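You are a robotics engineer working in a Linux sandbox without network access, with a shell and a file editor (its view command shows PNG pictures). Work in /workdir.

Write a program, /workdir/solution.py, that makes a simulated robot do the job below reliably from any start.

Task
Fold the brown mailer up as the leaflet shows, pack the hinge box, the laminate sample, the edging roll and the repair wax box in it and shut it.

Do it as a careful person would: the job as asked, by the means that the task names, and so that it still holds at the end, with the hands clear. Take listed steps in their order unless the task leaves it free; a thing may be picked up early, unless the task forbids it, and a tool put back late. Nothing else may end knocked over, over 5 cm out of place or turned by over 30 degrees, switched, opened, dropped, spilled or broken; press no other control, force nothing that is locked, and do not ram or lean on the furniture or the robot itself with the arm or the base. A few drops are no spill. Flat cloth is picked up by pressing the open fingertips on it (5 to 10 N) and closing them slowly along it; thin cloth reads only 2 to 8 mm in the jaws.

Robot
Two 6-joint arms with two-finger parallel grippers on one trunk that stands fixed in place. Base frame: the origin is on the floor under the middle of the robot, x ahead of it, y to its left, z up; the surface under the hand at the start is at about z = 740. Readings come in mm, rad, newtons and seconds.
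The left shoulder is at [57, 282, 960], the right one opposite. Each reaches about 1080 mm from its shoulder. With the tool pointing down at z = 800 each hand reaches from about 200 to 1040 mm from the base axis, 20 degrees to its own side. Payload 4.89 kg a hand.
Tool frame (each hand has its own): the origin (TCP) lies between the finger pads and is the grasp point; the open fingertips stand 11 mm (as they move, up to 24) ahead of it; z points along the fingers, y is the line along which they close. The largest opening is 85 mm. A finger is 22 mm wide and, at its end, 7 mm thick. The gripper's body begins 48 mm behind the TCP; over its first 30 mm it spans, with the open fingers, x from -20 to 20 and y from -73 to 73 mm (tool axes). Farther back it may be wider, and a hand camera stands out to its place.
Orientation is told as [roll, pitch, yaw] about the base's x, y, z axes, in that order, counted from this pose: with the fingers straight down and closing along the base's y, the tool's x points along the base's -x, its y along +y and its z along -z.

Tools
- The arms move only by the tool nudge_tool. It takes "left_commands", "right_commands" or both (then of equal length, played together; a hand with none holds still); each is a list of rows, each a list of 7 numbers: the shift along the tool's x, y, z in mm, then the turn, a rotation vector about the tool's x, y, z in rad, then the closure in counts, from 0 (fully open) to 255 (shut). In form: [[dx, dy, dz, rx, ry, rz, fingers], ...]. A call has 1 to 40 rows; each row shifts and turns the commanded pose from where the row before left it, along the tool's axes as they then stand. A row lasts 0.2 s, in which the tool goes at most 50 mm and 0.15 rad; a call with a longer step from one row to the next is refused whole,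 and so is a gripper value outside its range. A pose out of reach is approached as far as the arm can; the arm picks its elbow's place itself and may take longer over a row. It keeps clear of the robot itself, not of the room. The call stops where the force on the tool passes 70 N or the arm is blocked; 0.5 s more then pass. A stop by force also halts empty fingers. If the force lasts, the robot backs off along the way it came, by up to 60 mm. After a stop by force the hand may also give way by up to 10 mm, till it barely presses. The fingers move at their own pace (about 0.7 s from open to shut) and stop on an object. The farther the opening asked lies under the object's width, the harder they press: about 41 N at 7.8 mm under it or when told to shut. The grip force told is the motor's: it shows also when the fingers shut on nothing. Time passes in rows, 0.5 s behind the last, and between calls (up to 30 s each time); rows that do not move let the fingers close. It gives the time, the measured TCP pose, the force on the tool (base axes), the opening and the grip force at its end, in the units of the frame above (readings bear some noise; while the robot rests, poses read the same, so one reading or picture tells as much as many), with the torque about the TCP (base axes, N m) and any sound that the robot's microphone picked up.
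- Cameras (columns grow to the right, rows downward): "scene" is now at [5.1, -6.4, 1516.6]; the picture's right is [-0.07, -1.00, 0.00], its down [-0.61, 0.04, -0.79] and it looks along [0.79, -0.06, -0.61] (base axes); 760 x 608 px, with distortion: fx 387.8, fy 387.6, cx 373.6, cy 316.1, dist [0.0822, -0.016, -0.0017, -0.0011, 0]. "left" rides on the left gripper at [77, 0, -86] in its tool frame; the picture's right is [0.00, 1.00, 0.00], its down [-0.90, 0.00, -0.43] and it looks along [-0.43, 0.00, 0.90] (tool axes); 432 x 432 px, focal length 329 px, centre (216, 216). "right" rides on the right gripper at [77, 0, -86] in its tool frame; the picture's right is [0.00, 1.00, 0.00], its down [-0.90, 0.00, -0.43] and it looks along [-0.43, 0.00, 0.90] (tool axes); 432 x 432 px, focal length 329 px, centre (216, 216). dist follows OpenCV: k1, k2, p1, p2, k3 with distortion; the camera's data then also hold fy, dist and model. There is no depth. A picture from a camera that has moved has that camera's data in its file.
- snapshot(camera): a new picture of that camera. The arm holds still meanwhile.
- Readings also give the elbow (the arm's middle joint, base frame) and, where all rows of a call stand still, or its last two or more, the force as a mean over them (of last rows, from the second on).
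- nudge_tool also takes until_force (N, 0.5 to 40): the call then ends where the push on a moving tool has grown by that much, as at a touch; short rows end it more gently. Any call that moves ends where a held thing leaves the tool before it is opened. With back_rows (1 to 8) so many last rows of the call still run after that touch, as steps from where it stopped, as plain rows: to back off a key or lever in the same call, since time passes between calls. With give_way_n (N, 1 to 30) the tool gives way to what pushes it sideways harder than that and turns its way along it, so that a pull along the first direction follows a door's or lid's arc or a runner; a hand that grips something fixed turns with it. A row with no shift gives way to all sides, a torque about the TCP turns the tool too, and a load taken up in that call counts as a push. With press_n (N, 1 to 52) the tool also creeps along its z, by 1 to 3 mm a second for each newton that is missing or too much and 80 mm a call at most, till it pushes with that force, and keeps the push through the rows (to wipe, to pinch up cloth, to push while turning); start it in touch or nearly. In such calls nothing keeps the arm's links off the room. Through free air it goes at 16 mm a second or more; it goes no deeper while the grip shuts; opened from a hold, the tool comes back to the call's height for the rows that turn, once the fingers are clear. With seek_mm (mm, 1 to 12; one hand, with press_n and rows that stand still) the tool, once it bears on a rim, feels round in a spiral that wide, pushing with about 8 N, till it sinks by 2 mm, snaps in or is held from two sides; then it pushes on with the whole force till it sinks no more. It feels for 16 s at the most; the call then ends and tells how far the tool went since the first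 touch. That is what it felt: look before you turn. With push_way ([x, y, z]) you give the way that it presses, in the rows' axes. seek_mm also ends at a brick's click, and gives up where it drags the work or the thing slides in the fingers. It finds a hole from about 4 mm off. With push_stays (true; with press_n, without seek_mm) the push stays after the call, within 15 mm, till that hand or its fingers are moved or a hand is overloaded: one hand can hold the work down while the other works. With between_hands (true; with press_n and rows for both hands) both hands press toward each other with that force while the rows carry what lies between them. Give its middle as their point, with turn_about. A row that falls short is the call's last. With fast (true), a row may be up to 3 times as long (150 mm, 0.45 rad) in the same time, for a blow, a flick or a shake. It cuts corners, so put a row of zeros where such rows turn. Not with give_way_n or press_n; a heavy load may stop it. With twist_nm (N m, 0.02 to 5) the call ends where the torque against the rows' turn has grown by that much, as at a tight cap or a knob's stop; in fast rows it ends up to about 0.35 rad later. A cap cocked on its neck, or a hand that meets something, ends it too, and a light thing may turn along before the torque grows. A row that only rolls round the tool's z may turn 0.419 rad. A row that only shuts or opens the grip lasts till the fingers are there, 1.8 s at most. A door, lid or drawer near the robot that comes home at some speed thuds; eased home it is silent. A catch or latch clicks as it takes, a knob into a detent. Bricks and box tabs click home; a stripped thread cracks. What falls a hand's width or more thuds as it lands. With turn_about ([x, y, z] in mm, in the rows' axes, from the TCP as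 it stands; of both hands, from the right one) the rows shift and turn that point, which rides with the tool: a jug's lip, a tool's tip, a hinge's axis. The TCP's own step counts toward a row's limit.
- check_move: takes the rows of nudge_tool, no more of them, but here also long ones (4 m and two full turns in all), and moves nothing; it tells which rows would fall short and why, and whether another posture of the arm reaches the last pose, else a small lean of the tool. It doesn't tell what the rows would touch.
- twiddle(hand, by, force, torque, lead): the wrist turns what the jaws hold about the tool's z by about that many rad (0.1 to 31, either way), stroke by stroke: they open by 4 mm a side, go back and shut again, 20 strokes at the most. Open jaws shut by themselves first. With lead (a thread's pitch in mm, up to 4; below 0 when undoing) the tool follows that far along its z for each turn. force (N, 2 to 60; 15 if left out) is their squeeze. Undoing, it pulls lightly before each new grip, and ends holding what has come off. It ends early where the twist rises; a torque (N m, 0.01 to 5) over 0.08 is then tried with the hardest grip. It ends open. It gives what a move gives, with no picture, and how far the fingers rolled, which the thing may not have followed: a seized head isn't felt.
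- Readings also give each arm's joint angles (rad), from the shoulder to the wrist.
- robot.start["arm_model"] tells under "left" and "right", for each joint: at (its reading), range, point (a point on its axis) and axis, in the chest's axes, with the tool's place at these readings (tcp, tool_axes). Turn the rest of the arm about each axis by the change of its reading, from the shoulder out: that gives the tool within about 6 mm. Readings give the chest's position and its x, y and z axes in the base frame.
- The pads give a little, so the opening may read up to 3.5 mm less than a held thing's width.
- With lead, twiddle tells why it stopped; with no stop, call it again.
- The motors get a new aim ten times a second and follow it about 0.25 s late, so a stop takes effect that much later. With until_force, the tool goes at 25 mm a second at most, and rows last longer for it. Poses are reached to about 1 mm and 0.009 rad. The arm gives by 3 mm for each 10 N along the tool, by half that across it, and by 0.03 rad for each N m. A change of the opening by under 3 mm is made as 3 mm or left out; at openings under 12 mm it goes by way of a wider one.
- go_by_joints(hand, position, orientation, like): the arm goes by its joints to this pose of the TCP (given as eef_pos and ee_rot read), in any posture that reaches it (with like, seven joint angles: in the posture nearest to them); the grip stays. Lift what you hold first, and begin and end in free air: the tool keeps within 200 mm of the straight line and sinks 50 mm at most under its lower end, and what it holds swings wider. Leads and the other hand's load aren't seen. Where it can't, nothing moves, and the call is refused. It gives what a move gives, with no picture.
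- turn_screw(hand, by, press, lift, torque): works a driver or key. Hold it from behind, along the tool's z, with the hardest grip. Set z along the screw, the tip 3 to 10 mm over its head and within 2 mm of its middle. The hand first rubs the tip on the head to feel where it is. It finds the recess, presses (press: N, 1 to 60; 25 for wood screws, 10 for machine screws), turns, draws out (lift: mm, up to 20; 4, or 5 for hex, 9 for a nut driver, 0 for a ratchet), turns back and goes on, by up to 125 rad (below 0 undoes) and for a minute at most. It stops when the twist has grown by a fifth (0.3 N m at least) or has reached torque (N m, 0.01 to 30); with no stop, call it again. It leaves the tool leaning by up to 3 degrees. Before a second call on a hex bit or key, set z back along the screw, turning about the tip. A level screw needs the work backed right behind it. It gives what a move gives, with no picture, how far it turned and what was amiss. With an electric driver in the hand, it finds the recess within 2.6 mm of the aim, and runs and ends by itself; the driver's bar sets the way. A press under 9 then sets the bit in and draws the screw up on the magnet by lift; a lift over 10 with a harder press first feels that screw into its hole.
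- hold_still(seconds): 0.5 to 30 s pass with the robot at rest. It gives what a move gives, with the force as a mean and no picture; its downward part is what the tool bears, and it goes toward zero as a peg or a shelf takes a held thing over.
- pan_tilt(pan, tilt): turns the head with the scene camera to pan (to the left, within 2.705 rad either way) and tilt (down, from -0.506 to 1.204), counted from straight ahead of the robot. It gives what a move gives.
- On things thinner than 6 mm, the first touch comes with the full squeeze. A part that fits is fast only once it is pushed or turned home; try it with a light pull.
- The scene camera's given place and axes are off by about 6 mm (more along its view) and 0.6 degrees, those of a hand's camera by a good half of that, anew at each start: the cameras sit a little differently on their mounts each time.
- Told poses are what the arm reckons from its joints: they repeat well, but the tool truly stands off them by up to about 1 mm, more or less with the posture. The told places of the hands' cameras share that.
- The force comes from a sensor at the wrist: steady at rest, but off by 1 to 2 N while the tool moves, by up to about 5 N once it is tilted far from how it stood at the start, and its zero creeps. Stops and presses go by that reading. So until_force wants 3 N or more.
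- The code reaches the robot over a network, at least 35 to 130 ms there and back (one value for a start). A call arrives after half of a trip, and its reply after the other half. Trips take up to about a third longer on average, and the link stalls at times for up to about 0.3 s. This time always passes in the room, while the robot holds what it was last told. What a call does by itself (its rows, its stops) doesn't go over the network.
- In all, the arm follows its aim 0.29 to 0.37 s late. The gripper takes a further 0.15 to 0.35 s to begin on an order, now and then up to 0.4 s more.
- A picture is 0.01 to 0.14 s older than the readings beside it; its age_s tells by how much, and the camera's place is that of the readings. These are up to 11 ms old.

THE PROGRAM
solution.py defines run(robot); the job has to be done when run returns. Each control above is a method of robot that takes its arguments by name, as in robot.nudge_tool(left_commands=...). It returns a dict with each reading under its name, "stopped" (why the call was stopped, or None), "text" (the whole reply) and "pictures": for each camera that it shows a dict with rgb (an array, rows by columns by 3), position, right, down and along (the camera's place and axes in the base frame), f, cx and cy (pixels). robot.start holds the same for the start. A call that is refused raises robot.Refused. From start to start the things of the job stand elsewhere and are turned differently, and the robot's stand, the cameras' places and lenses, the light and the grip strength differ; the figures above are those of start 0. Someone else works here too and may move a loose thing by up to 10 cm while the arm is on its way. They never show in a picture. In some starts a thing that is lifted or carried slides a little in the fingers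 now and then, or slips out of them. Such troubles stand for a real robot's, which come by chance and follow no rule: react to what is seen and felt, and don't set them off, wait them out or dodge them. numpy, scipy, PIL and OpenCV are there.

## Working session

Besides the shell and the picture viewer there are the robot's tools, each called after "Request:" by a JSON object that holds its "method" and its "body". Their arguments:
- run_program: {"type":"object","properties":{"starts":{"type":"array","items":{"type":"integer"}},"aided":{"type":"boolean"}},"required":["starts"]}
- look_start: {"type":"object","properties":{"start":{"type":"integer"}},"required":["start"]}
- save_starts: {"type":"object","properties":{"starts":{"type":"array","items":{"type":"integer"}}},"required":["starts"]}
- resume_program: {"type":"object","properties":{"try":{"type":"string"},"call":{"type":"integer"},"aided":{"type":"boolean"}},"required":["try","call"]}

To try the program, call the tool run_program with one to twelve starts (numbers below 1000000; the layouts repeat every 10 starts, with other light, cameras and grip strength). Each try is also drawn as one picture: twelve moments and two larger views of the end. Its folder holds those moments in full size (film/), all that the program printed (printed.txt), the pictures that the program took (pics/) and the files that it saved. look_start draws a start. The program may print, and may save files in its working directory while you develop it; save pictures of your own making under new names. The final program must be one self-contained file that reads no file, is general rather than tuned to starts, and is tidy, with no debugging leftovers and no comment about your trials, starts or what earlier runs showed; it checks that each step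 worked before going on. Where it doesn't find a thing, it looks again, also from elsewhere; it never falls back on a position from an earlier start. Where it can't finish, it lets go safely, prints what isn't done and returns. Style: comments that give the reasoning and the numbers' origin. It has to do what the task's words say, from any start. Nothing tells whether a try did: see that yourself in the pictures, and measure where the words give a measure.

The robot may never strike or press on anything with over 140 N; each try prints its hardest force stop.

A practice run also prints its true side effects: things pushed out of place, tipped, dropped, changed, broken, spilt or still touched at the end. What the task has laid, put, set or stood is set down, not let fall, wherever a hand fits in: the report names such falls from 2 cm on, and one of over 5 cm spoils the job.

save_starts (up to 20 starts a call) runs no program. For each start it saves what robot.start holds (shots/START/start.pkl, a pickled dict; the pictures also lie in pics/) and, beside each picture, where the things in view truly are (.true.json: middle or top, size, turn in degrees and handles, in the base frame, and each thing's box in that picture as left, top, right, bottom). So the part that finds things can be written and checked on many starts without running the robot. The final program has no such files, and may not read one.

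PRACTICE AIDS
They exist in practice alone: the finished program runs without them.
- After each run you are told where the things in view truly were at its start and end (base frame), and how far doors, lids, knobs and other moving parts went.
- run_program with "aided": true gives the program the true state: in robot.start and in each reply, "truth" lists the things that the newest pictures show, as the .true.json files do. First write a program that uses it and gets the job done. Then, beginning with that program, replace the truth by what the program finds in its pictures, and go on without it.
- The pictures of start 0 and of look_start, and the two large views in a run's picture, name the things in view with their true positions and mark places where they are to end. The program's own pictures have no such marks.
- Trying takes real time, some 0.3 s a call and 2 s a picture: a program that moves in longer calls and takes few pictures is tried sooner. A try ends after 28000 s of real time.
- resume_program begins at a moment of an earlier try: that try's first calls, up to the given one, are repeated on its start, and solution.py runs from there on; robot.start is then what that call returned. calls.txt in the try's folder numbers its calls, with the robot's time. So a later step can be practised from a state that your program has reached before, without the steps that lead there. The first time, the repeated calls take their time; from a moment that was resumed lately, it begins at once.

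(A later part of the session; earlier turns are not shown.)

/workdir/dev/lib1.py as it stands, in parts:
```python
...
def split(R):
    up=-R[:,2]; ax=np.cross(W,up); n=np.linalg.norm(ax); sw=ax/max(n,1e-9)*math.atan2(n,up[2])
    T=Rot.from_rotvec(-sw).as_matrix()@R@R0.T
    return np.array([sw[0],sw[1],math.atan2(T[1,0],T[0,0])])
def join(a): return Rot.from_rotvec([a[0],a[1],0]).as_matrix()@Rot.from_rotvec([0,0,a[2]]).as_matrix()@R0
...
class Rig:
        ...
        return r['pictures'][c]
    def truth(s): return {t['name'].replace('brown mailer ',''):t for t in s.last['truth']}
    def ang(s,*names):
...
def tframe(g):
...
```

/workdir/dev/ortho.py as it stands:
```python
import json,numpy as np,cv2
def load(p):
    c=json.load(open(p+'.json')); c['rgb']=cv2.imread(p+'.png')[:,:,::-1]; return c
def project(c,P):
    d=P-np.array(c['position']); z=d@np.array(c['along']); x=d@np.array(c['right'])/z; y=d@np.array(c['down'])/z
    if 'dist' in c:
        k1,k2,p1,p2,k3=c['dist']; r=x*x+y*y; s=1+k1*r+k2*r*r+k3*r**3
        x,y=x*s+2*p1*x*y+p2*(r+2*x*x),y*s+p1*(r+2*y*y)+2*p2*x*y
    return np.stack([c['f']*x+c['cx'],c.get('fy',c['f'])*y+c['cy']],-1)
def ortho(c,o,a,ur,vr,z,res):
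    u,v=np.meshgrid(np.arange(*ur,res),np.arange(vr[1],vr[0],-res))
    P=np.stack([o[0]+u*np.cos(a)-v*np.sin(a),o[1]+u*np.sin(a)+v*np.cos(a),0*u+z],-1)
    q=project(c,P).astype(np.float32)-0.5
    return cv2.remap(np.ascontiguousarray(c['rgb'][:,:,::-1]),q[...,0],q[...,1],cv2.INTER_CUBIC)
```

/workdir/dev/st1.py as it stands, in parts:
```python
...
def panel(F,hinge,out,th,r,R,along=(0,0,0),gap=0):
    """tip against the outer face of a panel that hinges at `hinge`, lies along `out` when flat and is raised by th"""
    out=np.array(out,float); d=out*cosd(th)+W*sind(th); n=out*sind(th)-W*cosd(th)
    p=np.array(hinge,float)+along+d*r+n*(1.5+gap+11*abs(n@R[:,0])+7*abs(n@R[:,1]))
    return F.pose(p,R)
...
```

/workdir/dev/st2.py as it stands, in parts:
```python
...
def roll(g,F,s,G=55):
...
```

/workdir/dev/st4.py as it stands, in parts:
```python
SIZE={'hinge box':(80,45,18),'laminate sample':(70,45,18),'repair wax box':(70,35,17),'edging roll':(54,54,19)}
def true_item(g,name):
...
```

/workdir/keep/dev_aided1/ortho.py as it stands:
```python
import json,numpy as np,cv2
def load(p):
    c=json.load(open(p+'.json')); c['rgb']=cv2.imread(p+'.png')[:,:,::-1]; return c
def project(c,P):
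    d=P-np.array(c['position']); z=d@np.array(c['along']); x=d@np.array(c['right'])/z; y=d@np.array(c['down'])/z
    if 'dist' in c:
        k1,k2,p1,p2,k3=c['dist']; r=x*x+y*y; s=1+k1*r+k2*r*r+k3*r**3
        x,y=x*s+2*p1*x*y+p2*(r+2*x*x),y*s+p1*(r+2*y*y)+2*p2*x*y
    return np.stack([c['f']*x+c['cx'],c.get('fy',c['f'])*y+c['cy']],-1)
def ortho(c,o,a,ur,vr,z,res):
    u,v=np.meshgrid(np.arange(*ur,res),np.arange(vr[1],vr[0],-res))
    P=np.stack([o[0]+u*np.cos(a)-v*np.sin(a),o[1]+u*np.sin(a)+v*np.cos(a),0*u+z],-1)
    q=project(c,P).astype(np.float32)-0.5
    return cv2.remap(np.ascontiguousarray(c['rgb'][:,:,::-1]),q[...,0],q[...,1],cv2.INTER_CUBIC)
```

View /tmp/s.png

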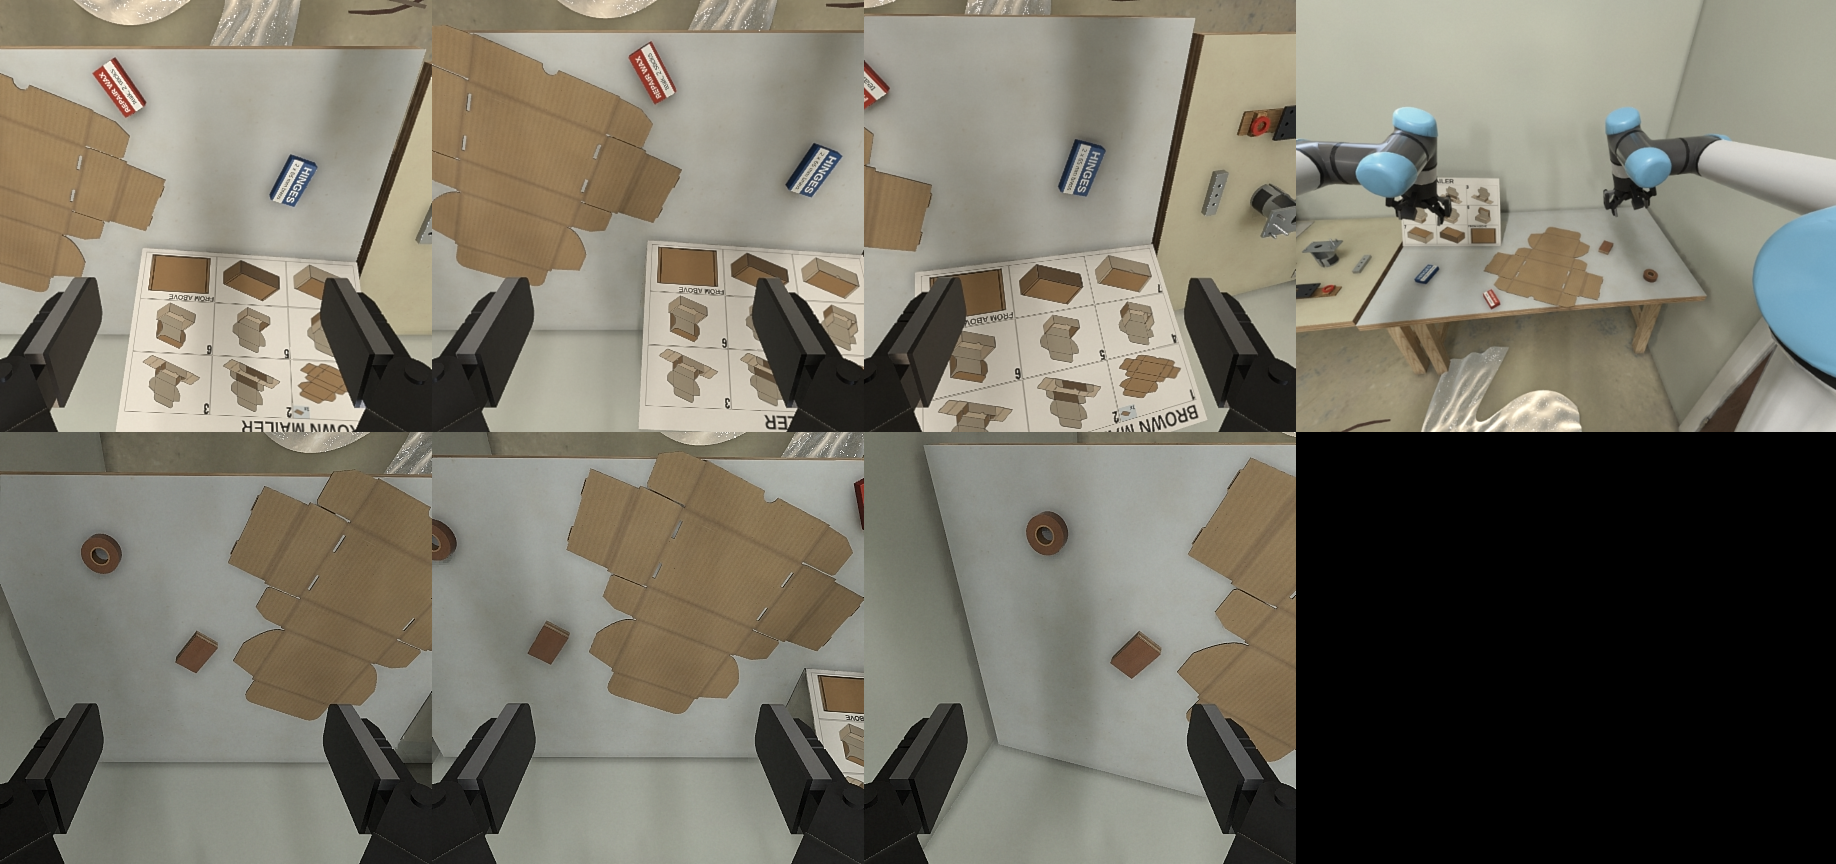

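```bash
cd /workdir && cat > /tmp/o.py <<'E'
import pickle,sys,numpy as np,cv2
sys.path.insert(0,'dev')
from ortho import *
rows=[]
for n in range(10,20):
    V=pickle.load(open(f'runs/041_start{n}/views.pkl','rb'))
    a=[ortho(V[i][1],(0,0),-np.pi/2,(-750,800),(480,1300),740,3.4) for i in (0,1,6)]
    rows.append(np.hstack(a))
cv2.imwrite('/tmp/s.png',np.vstack(rows[:5])); cv2.imwrite('/tmp/s2.png',np.vstack(rows[5:]))
E
python3 /tmp/o.py
```

```text
(no output)
```

View /tmp/s.png

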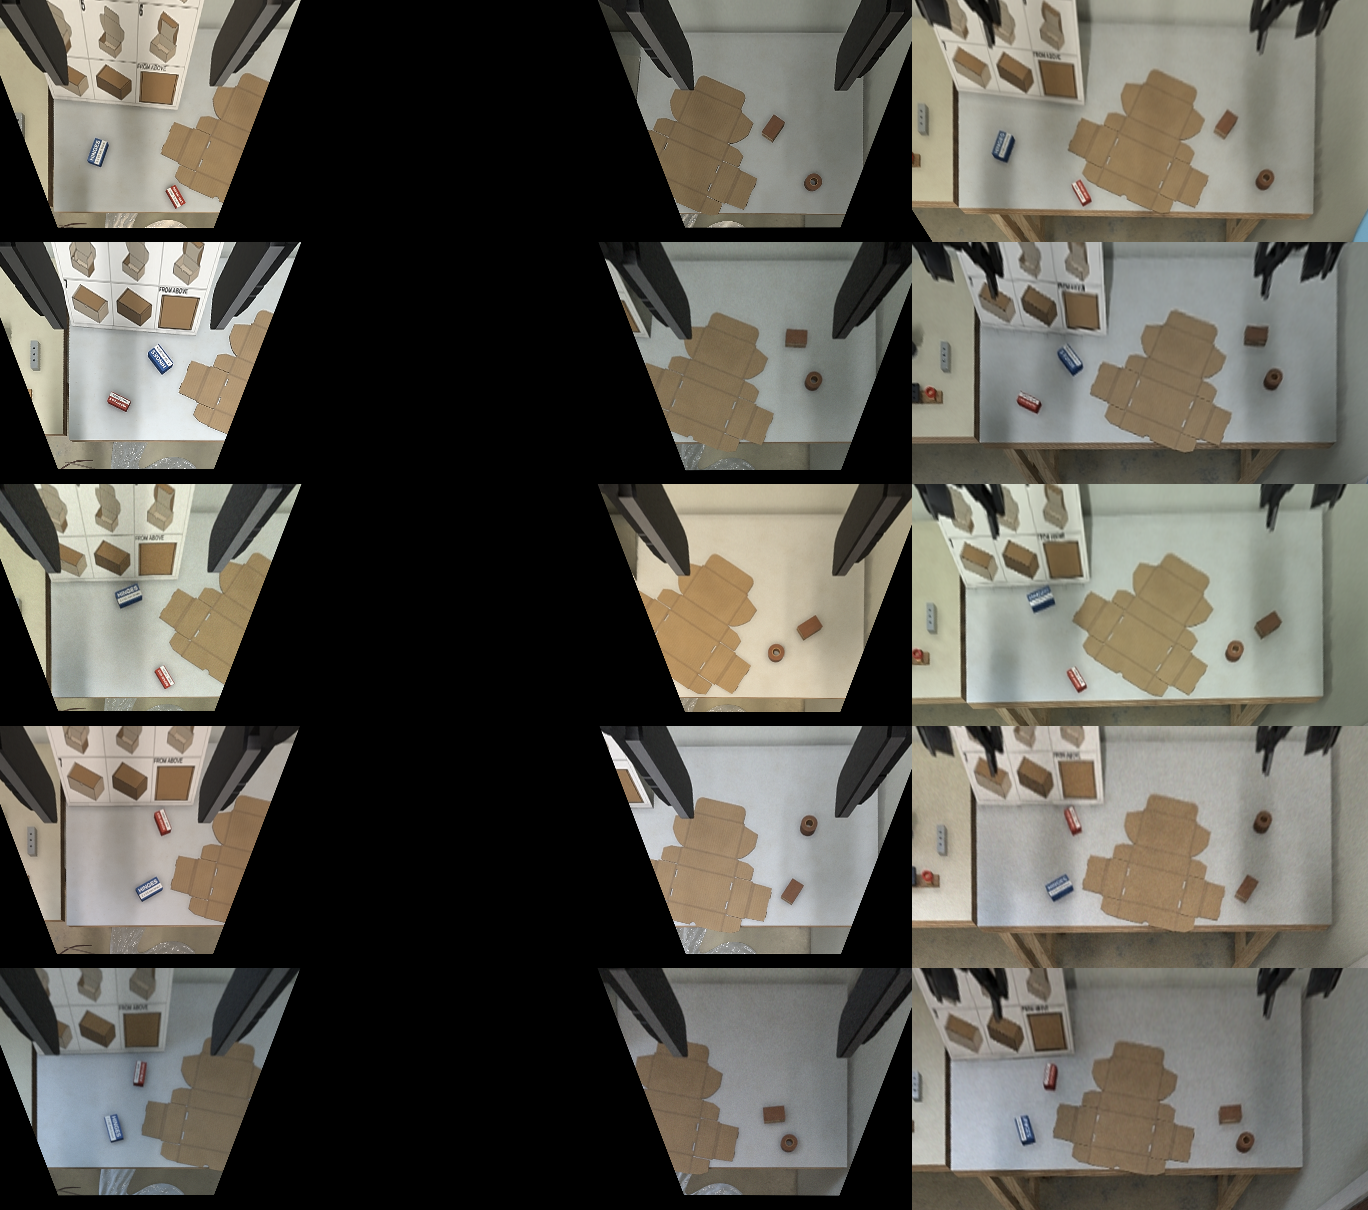

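View /tmp/s2.png

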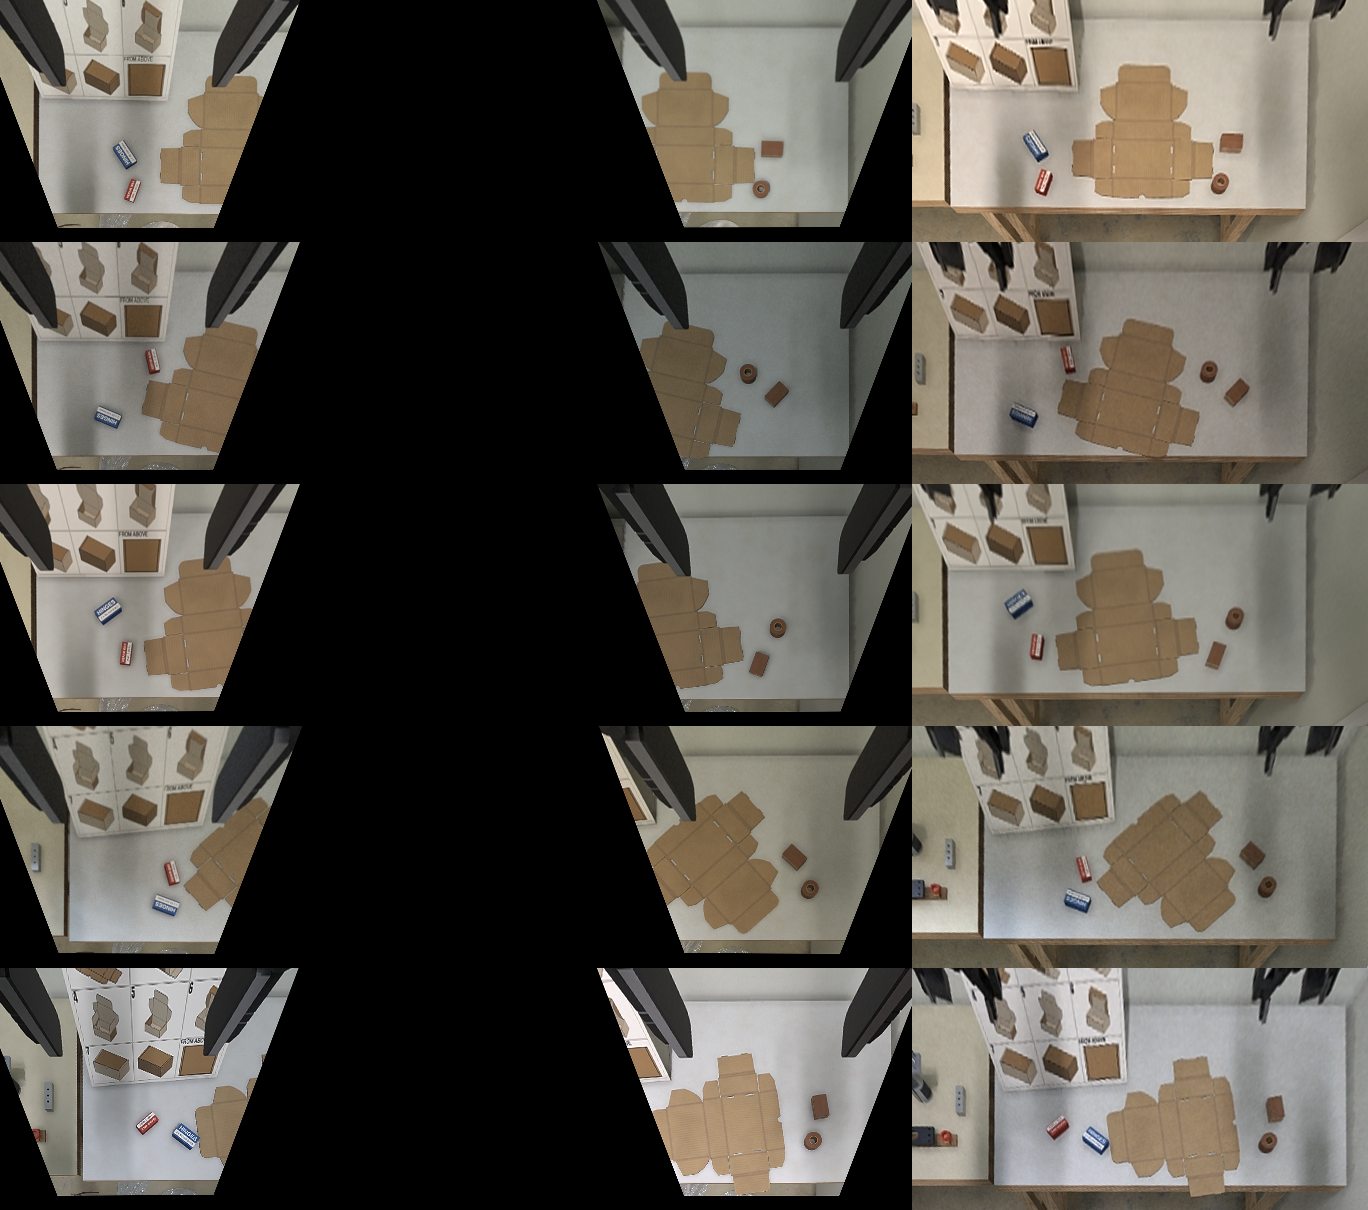

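```bash
cd /workdir && cat > /tmp/col.py <<'E'
import pickle,sys,numpy as np,cv2
sys.path.insert(0,'dev')
from ortho import *
for n in range(10,20):
    V=pickle.load(open(f'runs/041_start{n}/views.pkl','rb'))
    T={t['name']:t for v in V for t in v[2]}
    if n==10: print([ (k,) for k in T]); print(T['brown mailer']); print(T['hinge box'])
    for i in (2,3,6):
        c=V[i][1]; L=np.log(cv2.GaussianBlur(c['rgb'].astype(np.float32),(0,0),1.2)+4)
        def at(P):
            q=project(c,np.array(P,float).reshape(-1,3)).astype(int); q=q[(q[:,0]>2)&(q[:,0]<c['rgb'].shape[1]-2)&(q[:,1]>2)&(q[:,1]<(260 if i<6 else 600))]
            if not len(q): return np.full(3,np.nan)
            l=L[q[:,1],q[:,0]]; return np.median(np.stack([l[:,0]-l[:,2],l[:,0]-l[:,1],l.mean(1)],1),0)
        g=np.array([(x,y,740) for x in range(660,1150,20) for y in range(-560,480,20) if abs(y+40)>270 and (x<900 or y<0)])
        t=at(g); m=T['brown mailer']['centre']
        s=f'{n} {V[i][0][:5]:5s} tab {np.round(t,2)} card {np.round(at([(m[0]+a,m[1]+b,743) for a in (-30,0,30) for b in (-30,0,30)])-t,2)}'
        for k in ('laminate sample','edging roll'):
            p=np.array(T[k]['centre']); r=19 if 'roll' in k else 10
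            s+=f" {k[:3]} {np.round(at([p+[r*np.cos(a),r*np.sin(a),9] for a in range(12)])-t,2)}"
        s+=f" floor {np.round(at([(530,y,740) for y in range(-400,400,20)])-t,2)}"
        print(s.replace('[nan nan nan]','-'))
E
python3 /tmp/col.py
```

```text
[('brown mailer',), ('hinge box',), ('brown mailer inside',), ('laminate sample',), ('edging roll',), ('repair wax box',), ('brown mailer right inner wall',), ('brown mailer right wall top',), ('brown mailer right outer wall',), ('brown mailer right front ear',), ('brown mailer left front ear',), ('brown mailer front wall',), ('brown mailer right back ear',), ('brown mailer left outer wall',), ('brown mailer left wall top',), ('brown mailer left inner wall',), ('brown mailer right lid wing',)]
{'name': 'brown mailer', 'centre': [732.0, -31.0, 741.0], 'size': [206.0, 128.0, 3.0], 'yaw': -113.0, 'tilt': 0, 'foot_top_z': [740.0, 743.0]}
{'name': 'hinge box', 'centre': [770.0, 417.0, 749.0], 'size': [80.0, 45.0, 18.0], 'yaw': -20.0, 'tilt': 0, 'foot_top_z': [740.0, 758.0]}
10 left  tab [0.09 0.02 5.04] card [ 0.43  0.17 -0.23] lam - edg - floor -
10 right tab [ 0.04 -0.02  4.92] card [ 0.43  0.18 -0.2 ] lam [ 0.54  0.31 -0.69] edg [ 0.58  0.33 -0.73] floor -
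10 scene tab [ 0.07 -0.    4.99] card [ 0.43  0.18 -0.21] lam [ 0.56  0.32 -0.59] edg [ 0.38  0.22 -0.64] floor [ 0.22  0.07 -0.55]
11 left  tab [-0.01 -0.02  5.27] card [ 0.42  0.18 -0.25] lam - edg - floor -
11 right tab [-0.   -0.04  4.93] card [ 0.43  0.19 -0.16] lam [ 0.55  0.31 -0.68] edg [ 0.54  0.3  -0.66] floor -
11 scene tab [-0.04 -0.04  4.95] card [ 0.43  0.19 -0.21] lam [ 0.48  0.27 -0.82] edg [ 0.42  0.24 -0.88] floor [ 0.22  0.07 -0.66]
12 left  tab [ 0.04 -0.02  5.16] card [ 0.43  0.16 -0.25] lam - edg - floor -
12 right tab [0.2  0.06 5.09] card [ 0.42  0.17 -0.17] lam [ 0.59  0.33 -0.7 ] edg [ 0.59  0.33 -0.61] floor -
12 scene tab [ 0.02 -0.05  5.09] card [ 0.42  0.16 -0.19] lam [ 0.52  0.29 -0.82] edg [ 0.52  0.27 -0.54] floor [ 0.22  0.07 -0.66]
13 left  tab [0.04 0.03 5.21] card [ 0.46  0.19 -0.32] lam - edg - floor -
13 right tab [-0.02 -0.02  4.97] card [ 0.42  0.18 -0.19] lam [ 0.56  0.32 -0.75] edg [ 0.54  0.3  -0.65] floor -
13 scene tab [0.04 0.   5.08] card [ 0.42  0.18 -0.21] lam [ 0.54  0.3  -0.79] edg [ 0.43  0.22 -0.87] floor [ 0.22  0.07 -0.61]
14 left  tab [-0.19 -0.1   5.1 ] card [ 0.47  0.2  -0.42] lam - edg - floor -
14 right tab [-0.04 -0.03  4.86] card [ 0.41  0.18 -0.16] lam [ 0.58  0.33 -0.67] edg [ 0.56  0.33 -0.67] floor -
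14 scene tab [-0.01 -0.02  4.83] card [ 0.4   0.19 -0.14] lam [ 0.56  0.32 -0.56] edg [ 0.48  0.27 -0.61] floor [ 0.26  0.1  -0.66]
15 left  tab [0.05 0.01 5.03] card [ 0.41  0.16 -0.19] lam - edg - floor -
15 right tab [ 0.04 -0.02  5.  ] card [ 0.41  0.17 -0.16] lam [ 0.56  0.32 -0.65] edg [ 0.53  0.3  -0.48] floor -
15 scene tab [0.13 0.05 5.11] card [ 0.41  0.17 -0.16] lam [ 0.43  0.23 -0.41] edg [ 0.4   0.24 -0.49] floor [ 0.22  0.08 -0.65]
16 left  tab [0.05 0.01 4.77] card [ 0.42  0.18 -0.22] lam - edg - floor -
16 right tab [-0.01 -0.04  4.63] card [ 0.43  0.19 -0.16] lam [ 0.59  0.33 -0.66] edg [ 0.58  0.33 -0.6 ] floor -
16 scene tab [0.11 0.04 4.79] card [ 0.43  0.19 -0.17] lam [ 0.54  0.31 -0.54] edg [ 0.42  0.25 -0.49] floor [ 0.22  0.08 -0.65]
17 left  tab [0.08 0.03 4.94] card [ 0.42  0.18 -0.29] lam - edg - floor -
17 right tab [ 0.04 -0.01  4.94] card [ 0.42  0.18 -0.16] lam [ 0.55  0.33 -0.48] edg [ 0.55  0.3  -0.66] floor -
17 scene tab [0.06 0.   4.85] card [ 0.42  0.18 -0.16] lam [ 0.55  0.31 -0.49] edg [ 0.33  0.21 -0.54] floor [ 0.21  0.07 -0.53]
18 left  tab [ 0.02 -0.    4.98] card [ 0.48  0.18 -0.37] lam - edg - floor -
18 right tab [0.14 0.02 4.77] card [ 0.43  0.18 -0.2 ] lam [ 0.53  0.31 -0.73] edg [ 0.56  0.31 -0.69] floor -
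18 scene tab [ 0.06 -0.    4.88] card [ 0.42  0.18 -0.28] lam [ 0.49  0.29 -0.83] edg [ 0.52  0.29 -0.84] floor [ 0.2   0.07 -0.65]
19 left  tab [-0.05 -0.02  5.15] card [ 0.44  0.17 -0.35] lam - edg - floor -
19 right tab [0.01 0.01 5.03] card [ 0.42  0.17 -0.21] lam [ 0.58  0.34 -0.67] edg [ 0.59  0.34 -0.59] floor -
19 scene tab [-0.02 -0.01  5.06] card [ 0.41  0.17 -0.17] lam [ 0.47  0.28 -0.62] edg [ 0.28  0.18 -0.43] floor [ 0.26  0.09 -0.77]
```

```bash
mkdir -p /workdir/src && cd /workdir && cat > src/a_geo.py <<'E'
import math
import re

import cv2
import numpy as np
from scipy.spatial.transform import Rotation

# ---------------------------------------------------------------- geometry
# Lengths are in mm, angles in degrees. A Frame has its origin on the table; the box's frame
# has u to the right, v from the front wall to the lid, and w up.

U, V, W = np.eye(3)
TABLE_Z = 740.0
TOOL_DOWN = np.diag([-1.0, 1.0, -1.0])


class Trouble(Exception):
    """A step did not work."""


def sind(a):
    return math.sin(math.radians(a))


def cosd(a):
    return math.cos(math.radians(a))


def wrap(a, period=360):
    return (a + period / 2) % period - period / 2


def norm(v):
    return float(np.linalg.norm(v))


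def lin(x, xs, ys):
    return float(np.interp(x, xs, ys))


def rot(axis, angle):
    return cv2.Rodrigues(np.array(axis, float) * math.radians(angle))[0]


class Frame:
    def __init__(self, x, y, yaw):
        self.x, self.y, self.yaw = x, y, yaw
        self.o, self.R = np.array([x, y, TABLE_Z]), rot(W, yaw)

    def world(self, p):
        return np.array(p, float) @ self.R.T + self.o

    def local(self, p):
        return (np.array(p, float) - self.o) @ self.R

    def pose(self, p, R, point=(0, 0, 24.1)):
        """Tool pose that puts a point of the tool (by default the shut fingertips) at p."""
        R = self.R @ R
        return self.world(p) - R @ np.array(point, float), R


# ---------------------------------------------------------------- the mailer
# Outlines of the flat blank, measured in rectified pictures. The card is 3 mm thick and each
# panel turns about a crease at half that height. Entries: parent, point on the crease, axis
# (a positive angle folds as the leaflet shows), outline.

def both_halves(half):
    return half + [(-u, v) for u, v in half[::-1]]


def make_panels():
    ear = [(100, 67.5), (159.5, 67.5), (159.5, 109.5), (135, 123), (100, 125.5)]
    panels = {
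        'base': (None, None, None, both_halves([(103.4, -64), (103.4, 64)])),
        'front': ('base', (0, -64), -U, both_halves(
            [(100, -64), (100, -127.3), (10, -127.3), (7, -120), (0.1, -117.3)])),
        'back': ('base', (0, 64), U, both_halves([(100, 64), (100, 127)])),
        'lid': ('back', (0, 127), U, both_halves([(92.2, 127), (92.2, 251.7)])),
        'flap': ('lid', (0, 251.7), U, both_halves(
            [(87.5, 251.7), (87.5, 288), (82, 302), (68, 308)])),
    }
    for s, side in SIDE.items():
        for name, parent, u, outline in (
                ('front ear', 'front', 100, [(a, -b) for a, b in ear]),
                ('back ear', 'back', 100, ear),
                ('outer', 'base', 103.4,
                 [(103.4, -65.5), (166.3, -65.5), (166.3, 65.5), (103.4, 65.5)]),
                ('top', side + ' outer', 166.3,
                 [(166.3, -61.5), (173.1, -61.5), (173.1, 61.5), (166.3, 61.5)]),
                ('inner', side + ' top', 173.1,
                 [(173.1, -61.5), (233.7, -58.5), (233.7, 58.5), (173.1, 61.5)]),
                ('wing', 'lid', 92.2,
                 [(92.2, 128), (110, 136), (132, 155), (146.5, 181), (146.5, 225), (92.2, 244)])):
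            panels[f'{side} {name}'] = (parent, (s * u, 0), -s * V, [(s * a, b) for a, b in outline])
    return panels


SIDE = {1: 'right', -1: 'left'}
PANELS = make_panels()
E
cat > src/b_see.py <<'E'


# ---------------------------------------------------------------- seeing
# Each camera has its own colour cast, so colours are taken relative to the grey table top.
# "Warmth" is log(red / blue): 0 for the table, 0.42 for the card, 0.2 for the floor.

CARD_WARMTH = 0.42
TABLE_SIZE = (600, 1200)


class View:
    """A picture with its camera. `state` holds the corrections to the camera's told place."""

    def __init__(self, camera, picture, gap=85):
        self.camera, self.picture = camera, picture
        self.rgb = cv2.GaussianBlur(picture['rgb'].astype(np.float32), (0, 0), 0.7) + 4
        self.height, self.width = self.rgb.shape[:2]
        self.free = np.ones((self.height, self.width), np.float32)
        if camera != 'scene':
            # The camera's own fingers fill the foot of its picture, except between them.
            self.free[258:] = 0
            self.free[258:, 216 - int(1.2 * gap):216 + int(1.2 * gap)] = gap > 60

    def balance(self, grey):
        self.rgb = self.rgb / np.float32(grey)
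        log = np.log(self.rgb)
        self.warm, self.red = log[..., 0] - log[..., 2], log[..., 0] - log[..., 1]
        self.light = log.mean(2)
        return self

    def place(self, state):
        told = np.stack([self.picture[k] for k in ('right', 'down', 'along')], 1)
        c = np.array([state.get((self.camera, i), 0.0) for i in range(6)])
        return self.picture['position'] + told @ c[:3], told @ rot(c[3:], 1)

    def project(self, points, state):
        eye, axes = self.place(state)
        d, c = (np.asarray(points, float) - eye) @ axes, self.picture
        x, y = (np.clip(d[..., i] / np.maximum(d[..., 2], 10), -3, 3) for i in (0, 1))
        if 'dist' in c:
            k1, k2, p1, p2 = c['dist'][:4]
            r = np.minimum(x * x + y * y, 3)
            k = 1 + k1 * r + k2 * r * r
            x, y = (x * k + 2 * p1 * x * y + p2 * (r + 2 * x * x),
                    y * k + 2 * p2 * x * y + p1 * (r + 2 * y * y))
        return np.stack([c['f'] * x + c['cx'], c.get('fy', c['f']) * y + c['cy']], -1) - 0.5


def sample(image, pixels):
    pixels = np.float32(pixels)
    flat = pixels.ndim == 2
    pixels = pixels[None] if flat else pixels
    out = cv2.remap(image, pixels[..., 0], pixels[..., 1], cv2.INTER_LINEAR)
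    return out[0] if flat else out


def grid(xs, ys, z=TABLE_Z):
    x, y = np.meshgrid(xs, ys, indexing='ij')
    return np.stack([x, y, np.full(x.shape, z)], -1)


def table_grey(view):
    """Colour of the table: the middle of the less warm part of what lies before the robot."""
    pixels = view.project(grid(np.arange(680, 950, 6), np.arange(-480, 480, 6)), {})
    rgb = sample(view.rgb, pixels)[sample(view.free, pixels) > 0.99]
    rgb = rgb[rgb.sum(1) > 0.6 * np.median(rgb.sum(1))]
    warm = np.log(rgb[:, 0] / rgb[:, 2])
    return np.median(rgb[warm < np.percentile(warm, 15) + 0.15], 0)


def box_frame(state):
    return Frame(state['x'], state['y'], state['yaw'])


def panel_places(state):
    """Rotation and shift that take each panel from the flat blank to the room."""
    frame = box_frame(state)
    places = {'base': (frame.R, frame.o)}
    for name, (parent, crease, axis, _) in PANELS.items():
        if parent:
            Q, c = rot(axis, state.get(name, 0.0)), np.array([*crease, 1.5])
            R, t = places[parent]
            places[name] = R @ Q, R @ (c - Q @ c) + t
    return places


def draw_prism(mask, low, high):
    low, high = (np.round(p * 16).astype(np.int32) for p in (low, high))
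    for face in (low, high):
        cv2.fillPoly(mask, [face], 1, shift=4)
    for side in np.stack([low, np.roll(low, 1, 0), np.roll(high, 1, 0), high], 1):
        cv2.fillConvexPoly(mask, side, 1, shift=4)


class Shape:
    """Flat outlines with a thickness, each placed by places(state); `colour` maps a view to
    1 where it shows the shape's colour and 0 where it shows the table."""

    def __init__(self, outlines, thickness, places, colour):
        self.thickness, self.places, self.colour = thickness, places, colour
        self.corners, self.rims = {}, {}
        for name, outline in outlines.items():
            corners = np.array([(u, v, 0.0) for u, v in outline])
            rim = []
            for a, b in zip(corners, np.roll(corners, -1, 0)):
                n = max(1, round(norm(b - a) / 5))
                rim += [(a + (b - a) * (i + 0.5) / n, (b - a) / norm(b - a)) for i in range(n)]
            self.corners[name], self.rims[name] = corners, np.array(rim)

    def mask(self, view, state):
        mask = np.zeros((view.height, view.width), np.float32)
        for name, (R, t) in self.places(state).items():
            draw_prism(mask, *(view.project((self.corners[name] + w * W) @ R.T + t, state)
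                               for w in (0, self.thickness)))
        return mask

    def silhouette(self, view, state):
        """Points of the shape on its outline in the picture, with the outward direction there."""
        mask = self.mask(view, state)
        names, points, outward = [], [], []
        for name, (R, t) in self.places(state).items():
            rim, along = self.rims[name][:, 0], self.rims[name][:, 1]
            low, high, ahead = (view.project((rim + d) @ R.T + t, state)
                                for d in (0, self.thickness * W, along))
            across = (ahead - low)[:, ::-1] * (1, -1)
            across /= np.linalg.norm(across, axis=1, keepdims=True) + 1e-9
            for n in (across, -across):
                upper = (((high - low) * n).sum(1) > 0)[:, None]
                pixel = np.where(upper, high, low)
                keep = sample(view.free, pixel) > 0.99
                for step in (2, 5):
                    keep &= sample(mask, pixel + step * n) < 0.3
                names += [name] * int(keep.sum())
                points.append((rim + upper * self.thickness * W)[keep])
                outward.append(n[keep])
        return np.array(names), np.vstack(points), np.vstack(outward)

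    def pixels(self, view, state, names, points):
        world = np.zeros_like(points)
        for name, (R, t) in self.places(state).items():
            own = names == name
            world[own] = points[own] @ R.T + t
        return view.project(world, state)


def card_colour(view):
    return np.clip(view.warm / CARD_WARMTH, 0, 1)


MAILER = Shape({name: panel[3] for name, panel in PANELS.items()}, 3, panel_places, card_colour)


def find_edges(view, colour, pixels, outward, reach):
    """Offset along each outward direction at which the colour gives way to bare table."""
    steps = np.arange(-reach - 4, reach + 4.1, 0.5)
    line = pixels[:, None] + outward[:, None] * steps[:, None]
    profile, light, free = (sample(image, line) for image in (colour, view.light, view.free))
    inner, outer = (cv2.filter2D(profile, -1, np.float32([k]) / 5)
                    for k in ([1] * 5 + [0] * 6, [0] * 6 + [1] * 5))
    drop = inner - outer
    rows = np.arange(len(pixels))
    best = 8 + np.argmax((drop - 0.25 * np.abs(steps) / reach)[:, 8:-8], 1)
    near = best[:, None] + np.arange(-5, 6)
    slope = np.maximum(profile[rows[:, None], near - 1] - profile[rows[:, None], near + 1], 0) ** 2
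    offset = (slope * steps[near]).sum(1) / (slope.sum(1) + 1e-9)
    # The black grippers are colourless too, but far darker than the table in any shadow.
    good = ((drop[rows, best] > 0.45) & (profile[rows, best + 7] < 0.35)
            & (light[rows, best + 7] > -0.75)
            & (np.minimum(free[rows, best - 8], free[rows, best + 8]) > 0.99))
    return offset, good


def fit(shape, views, state, spread, reaches=(12, 6, 3, 3)):
    """Moves the entries of state named in spread (their uncertainties) until the shape's outline
    lies on the edges in the views. Returns the new state and the number of points that agree."""
    keys, sigma = list(spread), np.array(list(spread.values()), float)
    state = {**{k: 0.0 for k in keys}, **state}
    start = np.array([state[k] for k in keys], float)
    colours, agree = [shape.colour(view) for view in views], 0
    for reach in reaches:
        rows, misses = [], []
        for view, colour in zip(views, colours):
            names, points, outward = shape.silhouette(view, state)
            if not len(names):
                continue
            pixels = shape.pixels(view, state, names, points)
            offset, good = find_edges(view, colour, pixels, outward, reach)
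            names, points, outward, pixels = names[good], points[good], outward[good], pixels[good]
            moved = [shape.pixels(view, {**state, k: state[k] + 0.05}, names, points) for k in keys]
            rows.append(np.stack([((m - pixels) * outward).sum(1) / 0.05 for m in moved], 1))
            misses.append(offset[good])
        if not rows:
            return state, 0
        J, miss = np.vstack(rows), np.concatenate(misses)
        now, step = np.array([state[k] for k in keys]), np.zeros(len(keys))
        # Neighbouring points share their errors, so a point counts as good to 2 pixels only.
        for scale in np.geomspace(reach, max(0.7, reach / 6), 6):
            weight = 0.25 / (1 + ((miss - J @ step) / scale) ** 2) ** 2
            step = np.linalg.solve(J.T @ (J * weight[:, None]) + np.diag(sigma ** -2),
                                   J.T @ (weight * miss) + (start - now) / sigma ** 2)
        state = {**state, **dict(zip(keys, now + step))}
        agree = int((np.abs(miss - J @ step) < 1.5).sum())
    return state, agree
E
cat > /tmp/t1.py <<'E'
import pickle,time
exec(open('src/a_geo.py').read()+open('src/b_see.py').read())
import sys; sys.path.insert(0,'dev'); import lib1
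def tfr(T):
    class G: 
        def truth(s): return T
    return lib1.tframe(G())
def load(n):
    Vs=pickle.load(open(f'runs/041_start{n}/views.pkl','rb'))
    T={t['name'].replace('brown mailer ',''):t for v in Vs for t in v[2]}
    views=[View(v[0],v[1]) for v in Vs]; greys=[table_grey(v) for v in views]
    for i,v in enumerate(views): v.balance(greys[i if i==6 else i%2])
    return views,T,greys
CAL=lambda c,t=3.5,r=0.35:{(c,i):(t if i<3 else r) for i in range(6)}
if __name__=='__main__':
  acc=[]
  for n in range(10,20):
    views,T,greys=load(n); F=tfr(T); st={'x':F.o[0],'y':F.o[1],'yaw':F.yaw}
    out=f'{n} '+' '.join(str(np.round(g).astype(int)) for g in greys[:6:2])
    for k,c in enumerate(('left','right')):
        t0=time.time(); s2,ag=fit(MAILER,views[k:6:2],st,CAL(c))
        out+=f' | {ag} {np.round([s2[(c,i)] for i in range(6)],2)}'
        v=views[2+k]; u,w=np.meshgrid(np.arange(-250,250,.5),np.arange(320,-140,-.5)); P=box_frame(s2).world(np.stack([u,w,u*0+2],-1)); px=v.project(P,s2)
        m=sample(v.free,px)>0.99; acc.append((sample(v.rgb,px)*m[...,None],m))
    print(out,round(time.time()-t0,2))
  im=sum(a for a,m in acc)/np.maximum(sum(m*1. for a,m in acc),1)[...,None]
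  im=np.clip(im*190,0,255).astype(np.uint8)[...,::-1].copy(); im=cv2.resize(im,None,fx=1.5,fy=1.5,interpolation=cv2.INTER_CUBIC)
  cv2.imwrite('/tmp/mean.png',im)
  for p in PANELS.values(): cv2.polylines(im,[np.round(np.array([((u+250)*3+.25,(320-v)*3+.25) for u,v in p[3]])*16).astype(np.int32)],True,(255,0,0),1,cv2.LINE_AA,4)
  cv2.imwrite('/tmp/s.png',im)
E
python3 /tmp/t1.py
```

```text
10 [176 173 162] [164 161 150] [153 151 140] | 360 [ 1.42 -4.02 -6.16  0.16  0.05  0.02] | 594 [ 0.55  0.04 -5.76 -0.01  0.36 -0.04] 0.23
11 [207 211 210] [189 193 192] [178 182 180] | 252 [ 1.38 -2.8  -3.35 -0.01  0.2  -0.03] | 585 [-1.18  1.48 -4.12 -0.17 -0.06  0.17] 0.21
12 [185 188 177] [178 181 169] [161 164 153] | 369 [-0.22 -3.61 -1.78  0.02 -0.3   0.15] | 630 [-1.18  0.19 -4.41  0.12  0.49 -0.01] 0.19
13 [180 174 169] [185 179 174] [181 175 171] | 300 [-3.33  0.01 -3.22 -0.06 -0.25  0.06] | 575 [ 0.6   0.32 -5.9  -0.3   0.32  0.21] 0.22
14 [140 153 165] [145 159 173] [152 167 181] | 423 [ 1.04 -2.07 -0.08 -0.05 -0.08 -0.11] | 361 [-2.83  0.4  -0.57  0.09 -0.06  0.24] 0.2
15 [161 159 152] [164 162 155] [172 170 163] | 408 [ 2.41 -0.83 -3.31  0.02  0.11 -0.33] | 524 [-2.38 -4.53 -4.34  0.2   0.12  0.03] 0.2
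16 [138 136 131] [128 126 121] [133 132 126] | 475 [-1.08 -3.05 -2.27 -0.06 -0.13  0.1 ] | 403 [-0.01  0.76  1.14 -0.    0.11  0.2 ] 0.2
17 [158 153 146] [152 148 141] [147 143 136] | 533 [-0.89 -1.29 -1.61  0.12 -0.34  0.11] | 432 [ 0.73  1.4  -0.85 -0.16  0.16  0.26] 0.19
18 [152 151 145] [142 141 134] [143 143 137] | 239 [ 3.03  1.99  0.05 -0.32  0.4  -0.02] | 711 [1.48 2.43 0.95 0.18 0.27 0.13] 0.22
19 [170 173 178] [168 171 175] [166 169 173] | 255 [ 0.52 -2.31 -4.8   0.08 -0.05  0.1 ] | 703 [-0.42  0.92  1.48 -0.26 -0.05  0.32] 0.22
```

View /tmp/s.png

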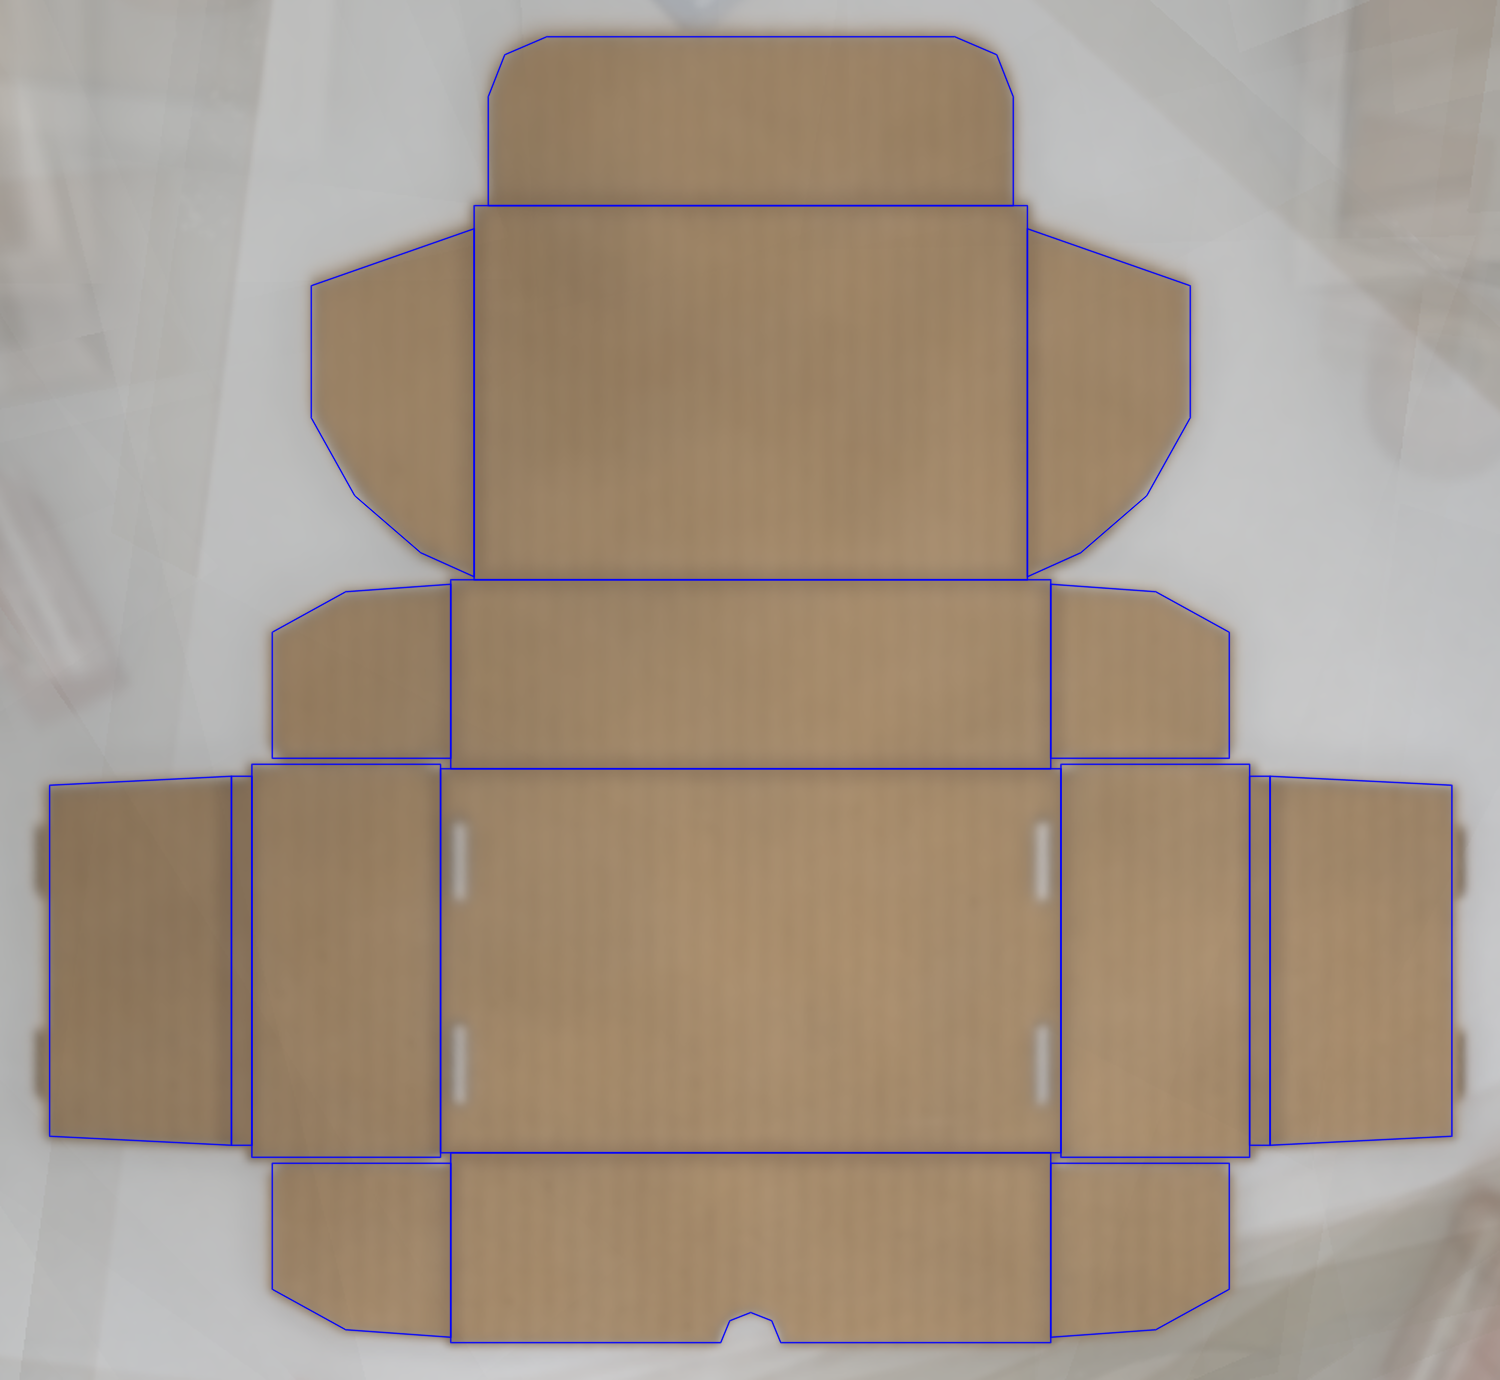

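```bash
cd /workdir && python3 - <<'E'
s=open('src/a_geo.py').read()
s=s.replace("""                 [(173.1, -61.5), (233.7, -58.5), (233.7, 58.5), (173.1, 61.5)]),""","""                 [(a, -b) for a, b in inner] + inner[::-1]),""")
s=s.replace("""    panels = {
        'base'""","""    inner = [(173.1, 61.5), (233.7, 58.5), (233.7, 46), (237, 45), (237, 23), (233.7, 22)]
    panels = {
        'base'""")
open('src/a_geo.py','w').write(s)
s=open('src/b_see.py').read()
s=s.replace("""    def pixels(self, view, state, names, points):""","""    def pixels(self, view, state, names, points, outward):""")
s=s.replace("""            world[own] = points[own] @ R.T + t
        return view.project(world, state)""","""            world[own] = points[own] @ R.T + t
        return view.project(world, state) + state.get((view.camera, 'blur'), 0.0) * outward""")
s=s.replace("pixels = shape.pixels(view, state, names, points)","pixels = shape.pixels(view, state, names, points, outward)")
s=s.replace("moved = [shape.pixels(view, {**state, k: state[k] + 0.05}, names, points) for k in keys]","moved = [shape.pixels(view, {**state, k: state[k] + 0.05}, names, points, outward)\n                     for k in keys]")
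open('src/b_see.py','w').write(s)
E
cat > /tmp/t2.py <<'E'
exec(open('/tmp/t1.py').read().split("if __name__")[0])
from collections import defaultdict
res=defaultdict(list); cs=[]
for n in range(10,20):
    views,T,greys=load(n); F=tfr(T); st={'x':F.o[0],'y':F.o[1],'yaw':F.yaw}
    s2,ag=fit(MAILER,views[:6],st,{**CAL('left'),**CAL('right'),('left','blur'):1,('right','blur'):1,'x':.3,'y':.3,'yaw':.1})
    print(n,ag,*[np.round([s2[(c,i)] for i in (*range(6),'blur')],2) for c in ('left','right')])
    cs+=[[s2[(c,i)] for i in (*range(6),'blur')] for c in ('left','right')]
    for v in views[:6]:
        nm,pt,o=MAILER.silhouette(v,s2); px=MAILER.pixels(v,s2,nm,pt,o); off,g=find_edges(v,card_colour(v),px,o,3)
        for a,p,f in zip(nm[g],pt[g],off[g]):
            C=MAILER.corners[a][:,:2]; D=np.roll(C,-1,0)-C; t=np.clip(((p[:2]-C)*D).sum(1)/(D*D).sum(1),0,1); k=np.argmin(np.linalg.norm(C+D*t[:,None]-p[:2],axis=1))
            m=C[k]+D[k]/2; res[(a.replace('left ','').replace('right ',''),round(abs(m[0])),round(m[1]))].append((f,t[k] if 1 else 0))
print(np.round(np.mean(cs,0),2),np.round(np.std(cs,0),2))
for k,r in sorted(res.items()):
    r=np.array(r)
    if len(r)>40: print(k,len(r),np.round(np.median(r[:,0]),2),np.round(1.5*np.median(abs(r[:,0]-np.median(r[:,0]))),2),end=' ; ')
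E
python3 /tmp/t2.py
```

```text
10 1010 [-0.59 -2.26 -4.96  0.36  0.14  0.01 -0.65] [ 2.4   0.57 -3.67  0.07  0.27 -0.13 -0.6 ]
11 902 [ 0.23 -1.84 -1.95  0.11  0.16 -0.12 -0.74] [ 1.13  2.22 -1.   -0.05 -0.2   0.07 -0.8 ]
12 1053 [-2.09 -2.42 -0.71  0.12 -0.24  0.19 -0.65] [ 0.32  2.19 -1.53  0.33  0.44 -0.11 -0.76]
13 954 [-4.65  0.91 -1.82  0.02 -0.24  0.09 -0.63] [ 2.78  0.84 -1.97 -0.2   0.23  0.14 -0.88]
14 851 [-1.65 -0.    2.39  0.15  0.03  0.07 -0.9 ] [-0.61  1.26  3.33  0.21 -0.04  0.03 -1.11]
15 1001 [ 0.   -0.36 -0.71  0.09  0.2  -0.25 -0.74] [ 0.61 -3.07 -1.32  0.37 -0.04 -0.09 -0.89]
16 962 [-3.83 -1.98 -0.43  0.07  0.03  0.2  -0.66] [ 2.32  0.35  3.75 -0.01  0.06  0.07 -0.71]
17 1036 [-3.72 -1.14  1.5   0.18 -0.2   0.21 -0.75] [ 2.61  2.21  1.4  -0.05  0.11  0.2  -0.64]
18 1002 [ 1.77  2.15  2.71 -0.31  0.28  0.03 -0.83] [ 3.26  2.88  3.78  0.3   0.14  0.11 -0.77]
19 972 [-0.8  -1.61 -2.47  0.21 -0.1   0.15 -0.72] [ 2.05  1.07  3.81 -0.19 -0.22  0.19 -0.63]Traceback (most recent call last):
  File "/tmp/t2.py", line 10, in <module>
    nm,pt,o=MAILER.silhouette(v,s2); px=MAILER.pixels(v,s2,nm,pt,o); off,g=find_edges(v,card_colour(v),px,o,3)
                                                                           ~~~~~~~~~~^^^^^^^^^^^^^^^^^^^^^^^^^
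  File "<string>", line 257, in find_edges
  File "<string>", line 257, in <genexpr>
  File "<string>", line 153, in sample
cv2.error: OpenCV(4.12.0) /io/opencv/modules/imgproc/src/imgwarp.cpp:1703: error: (-215:Assertion failed) !_map1.empty() in function 'remap'
```

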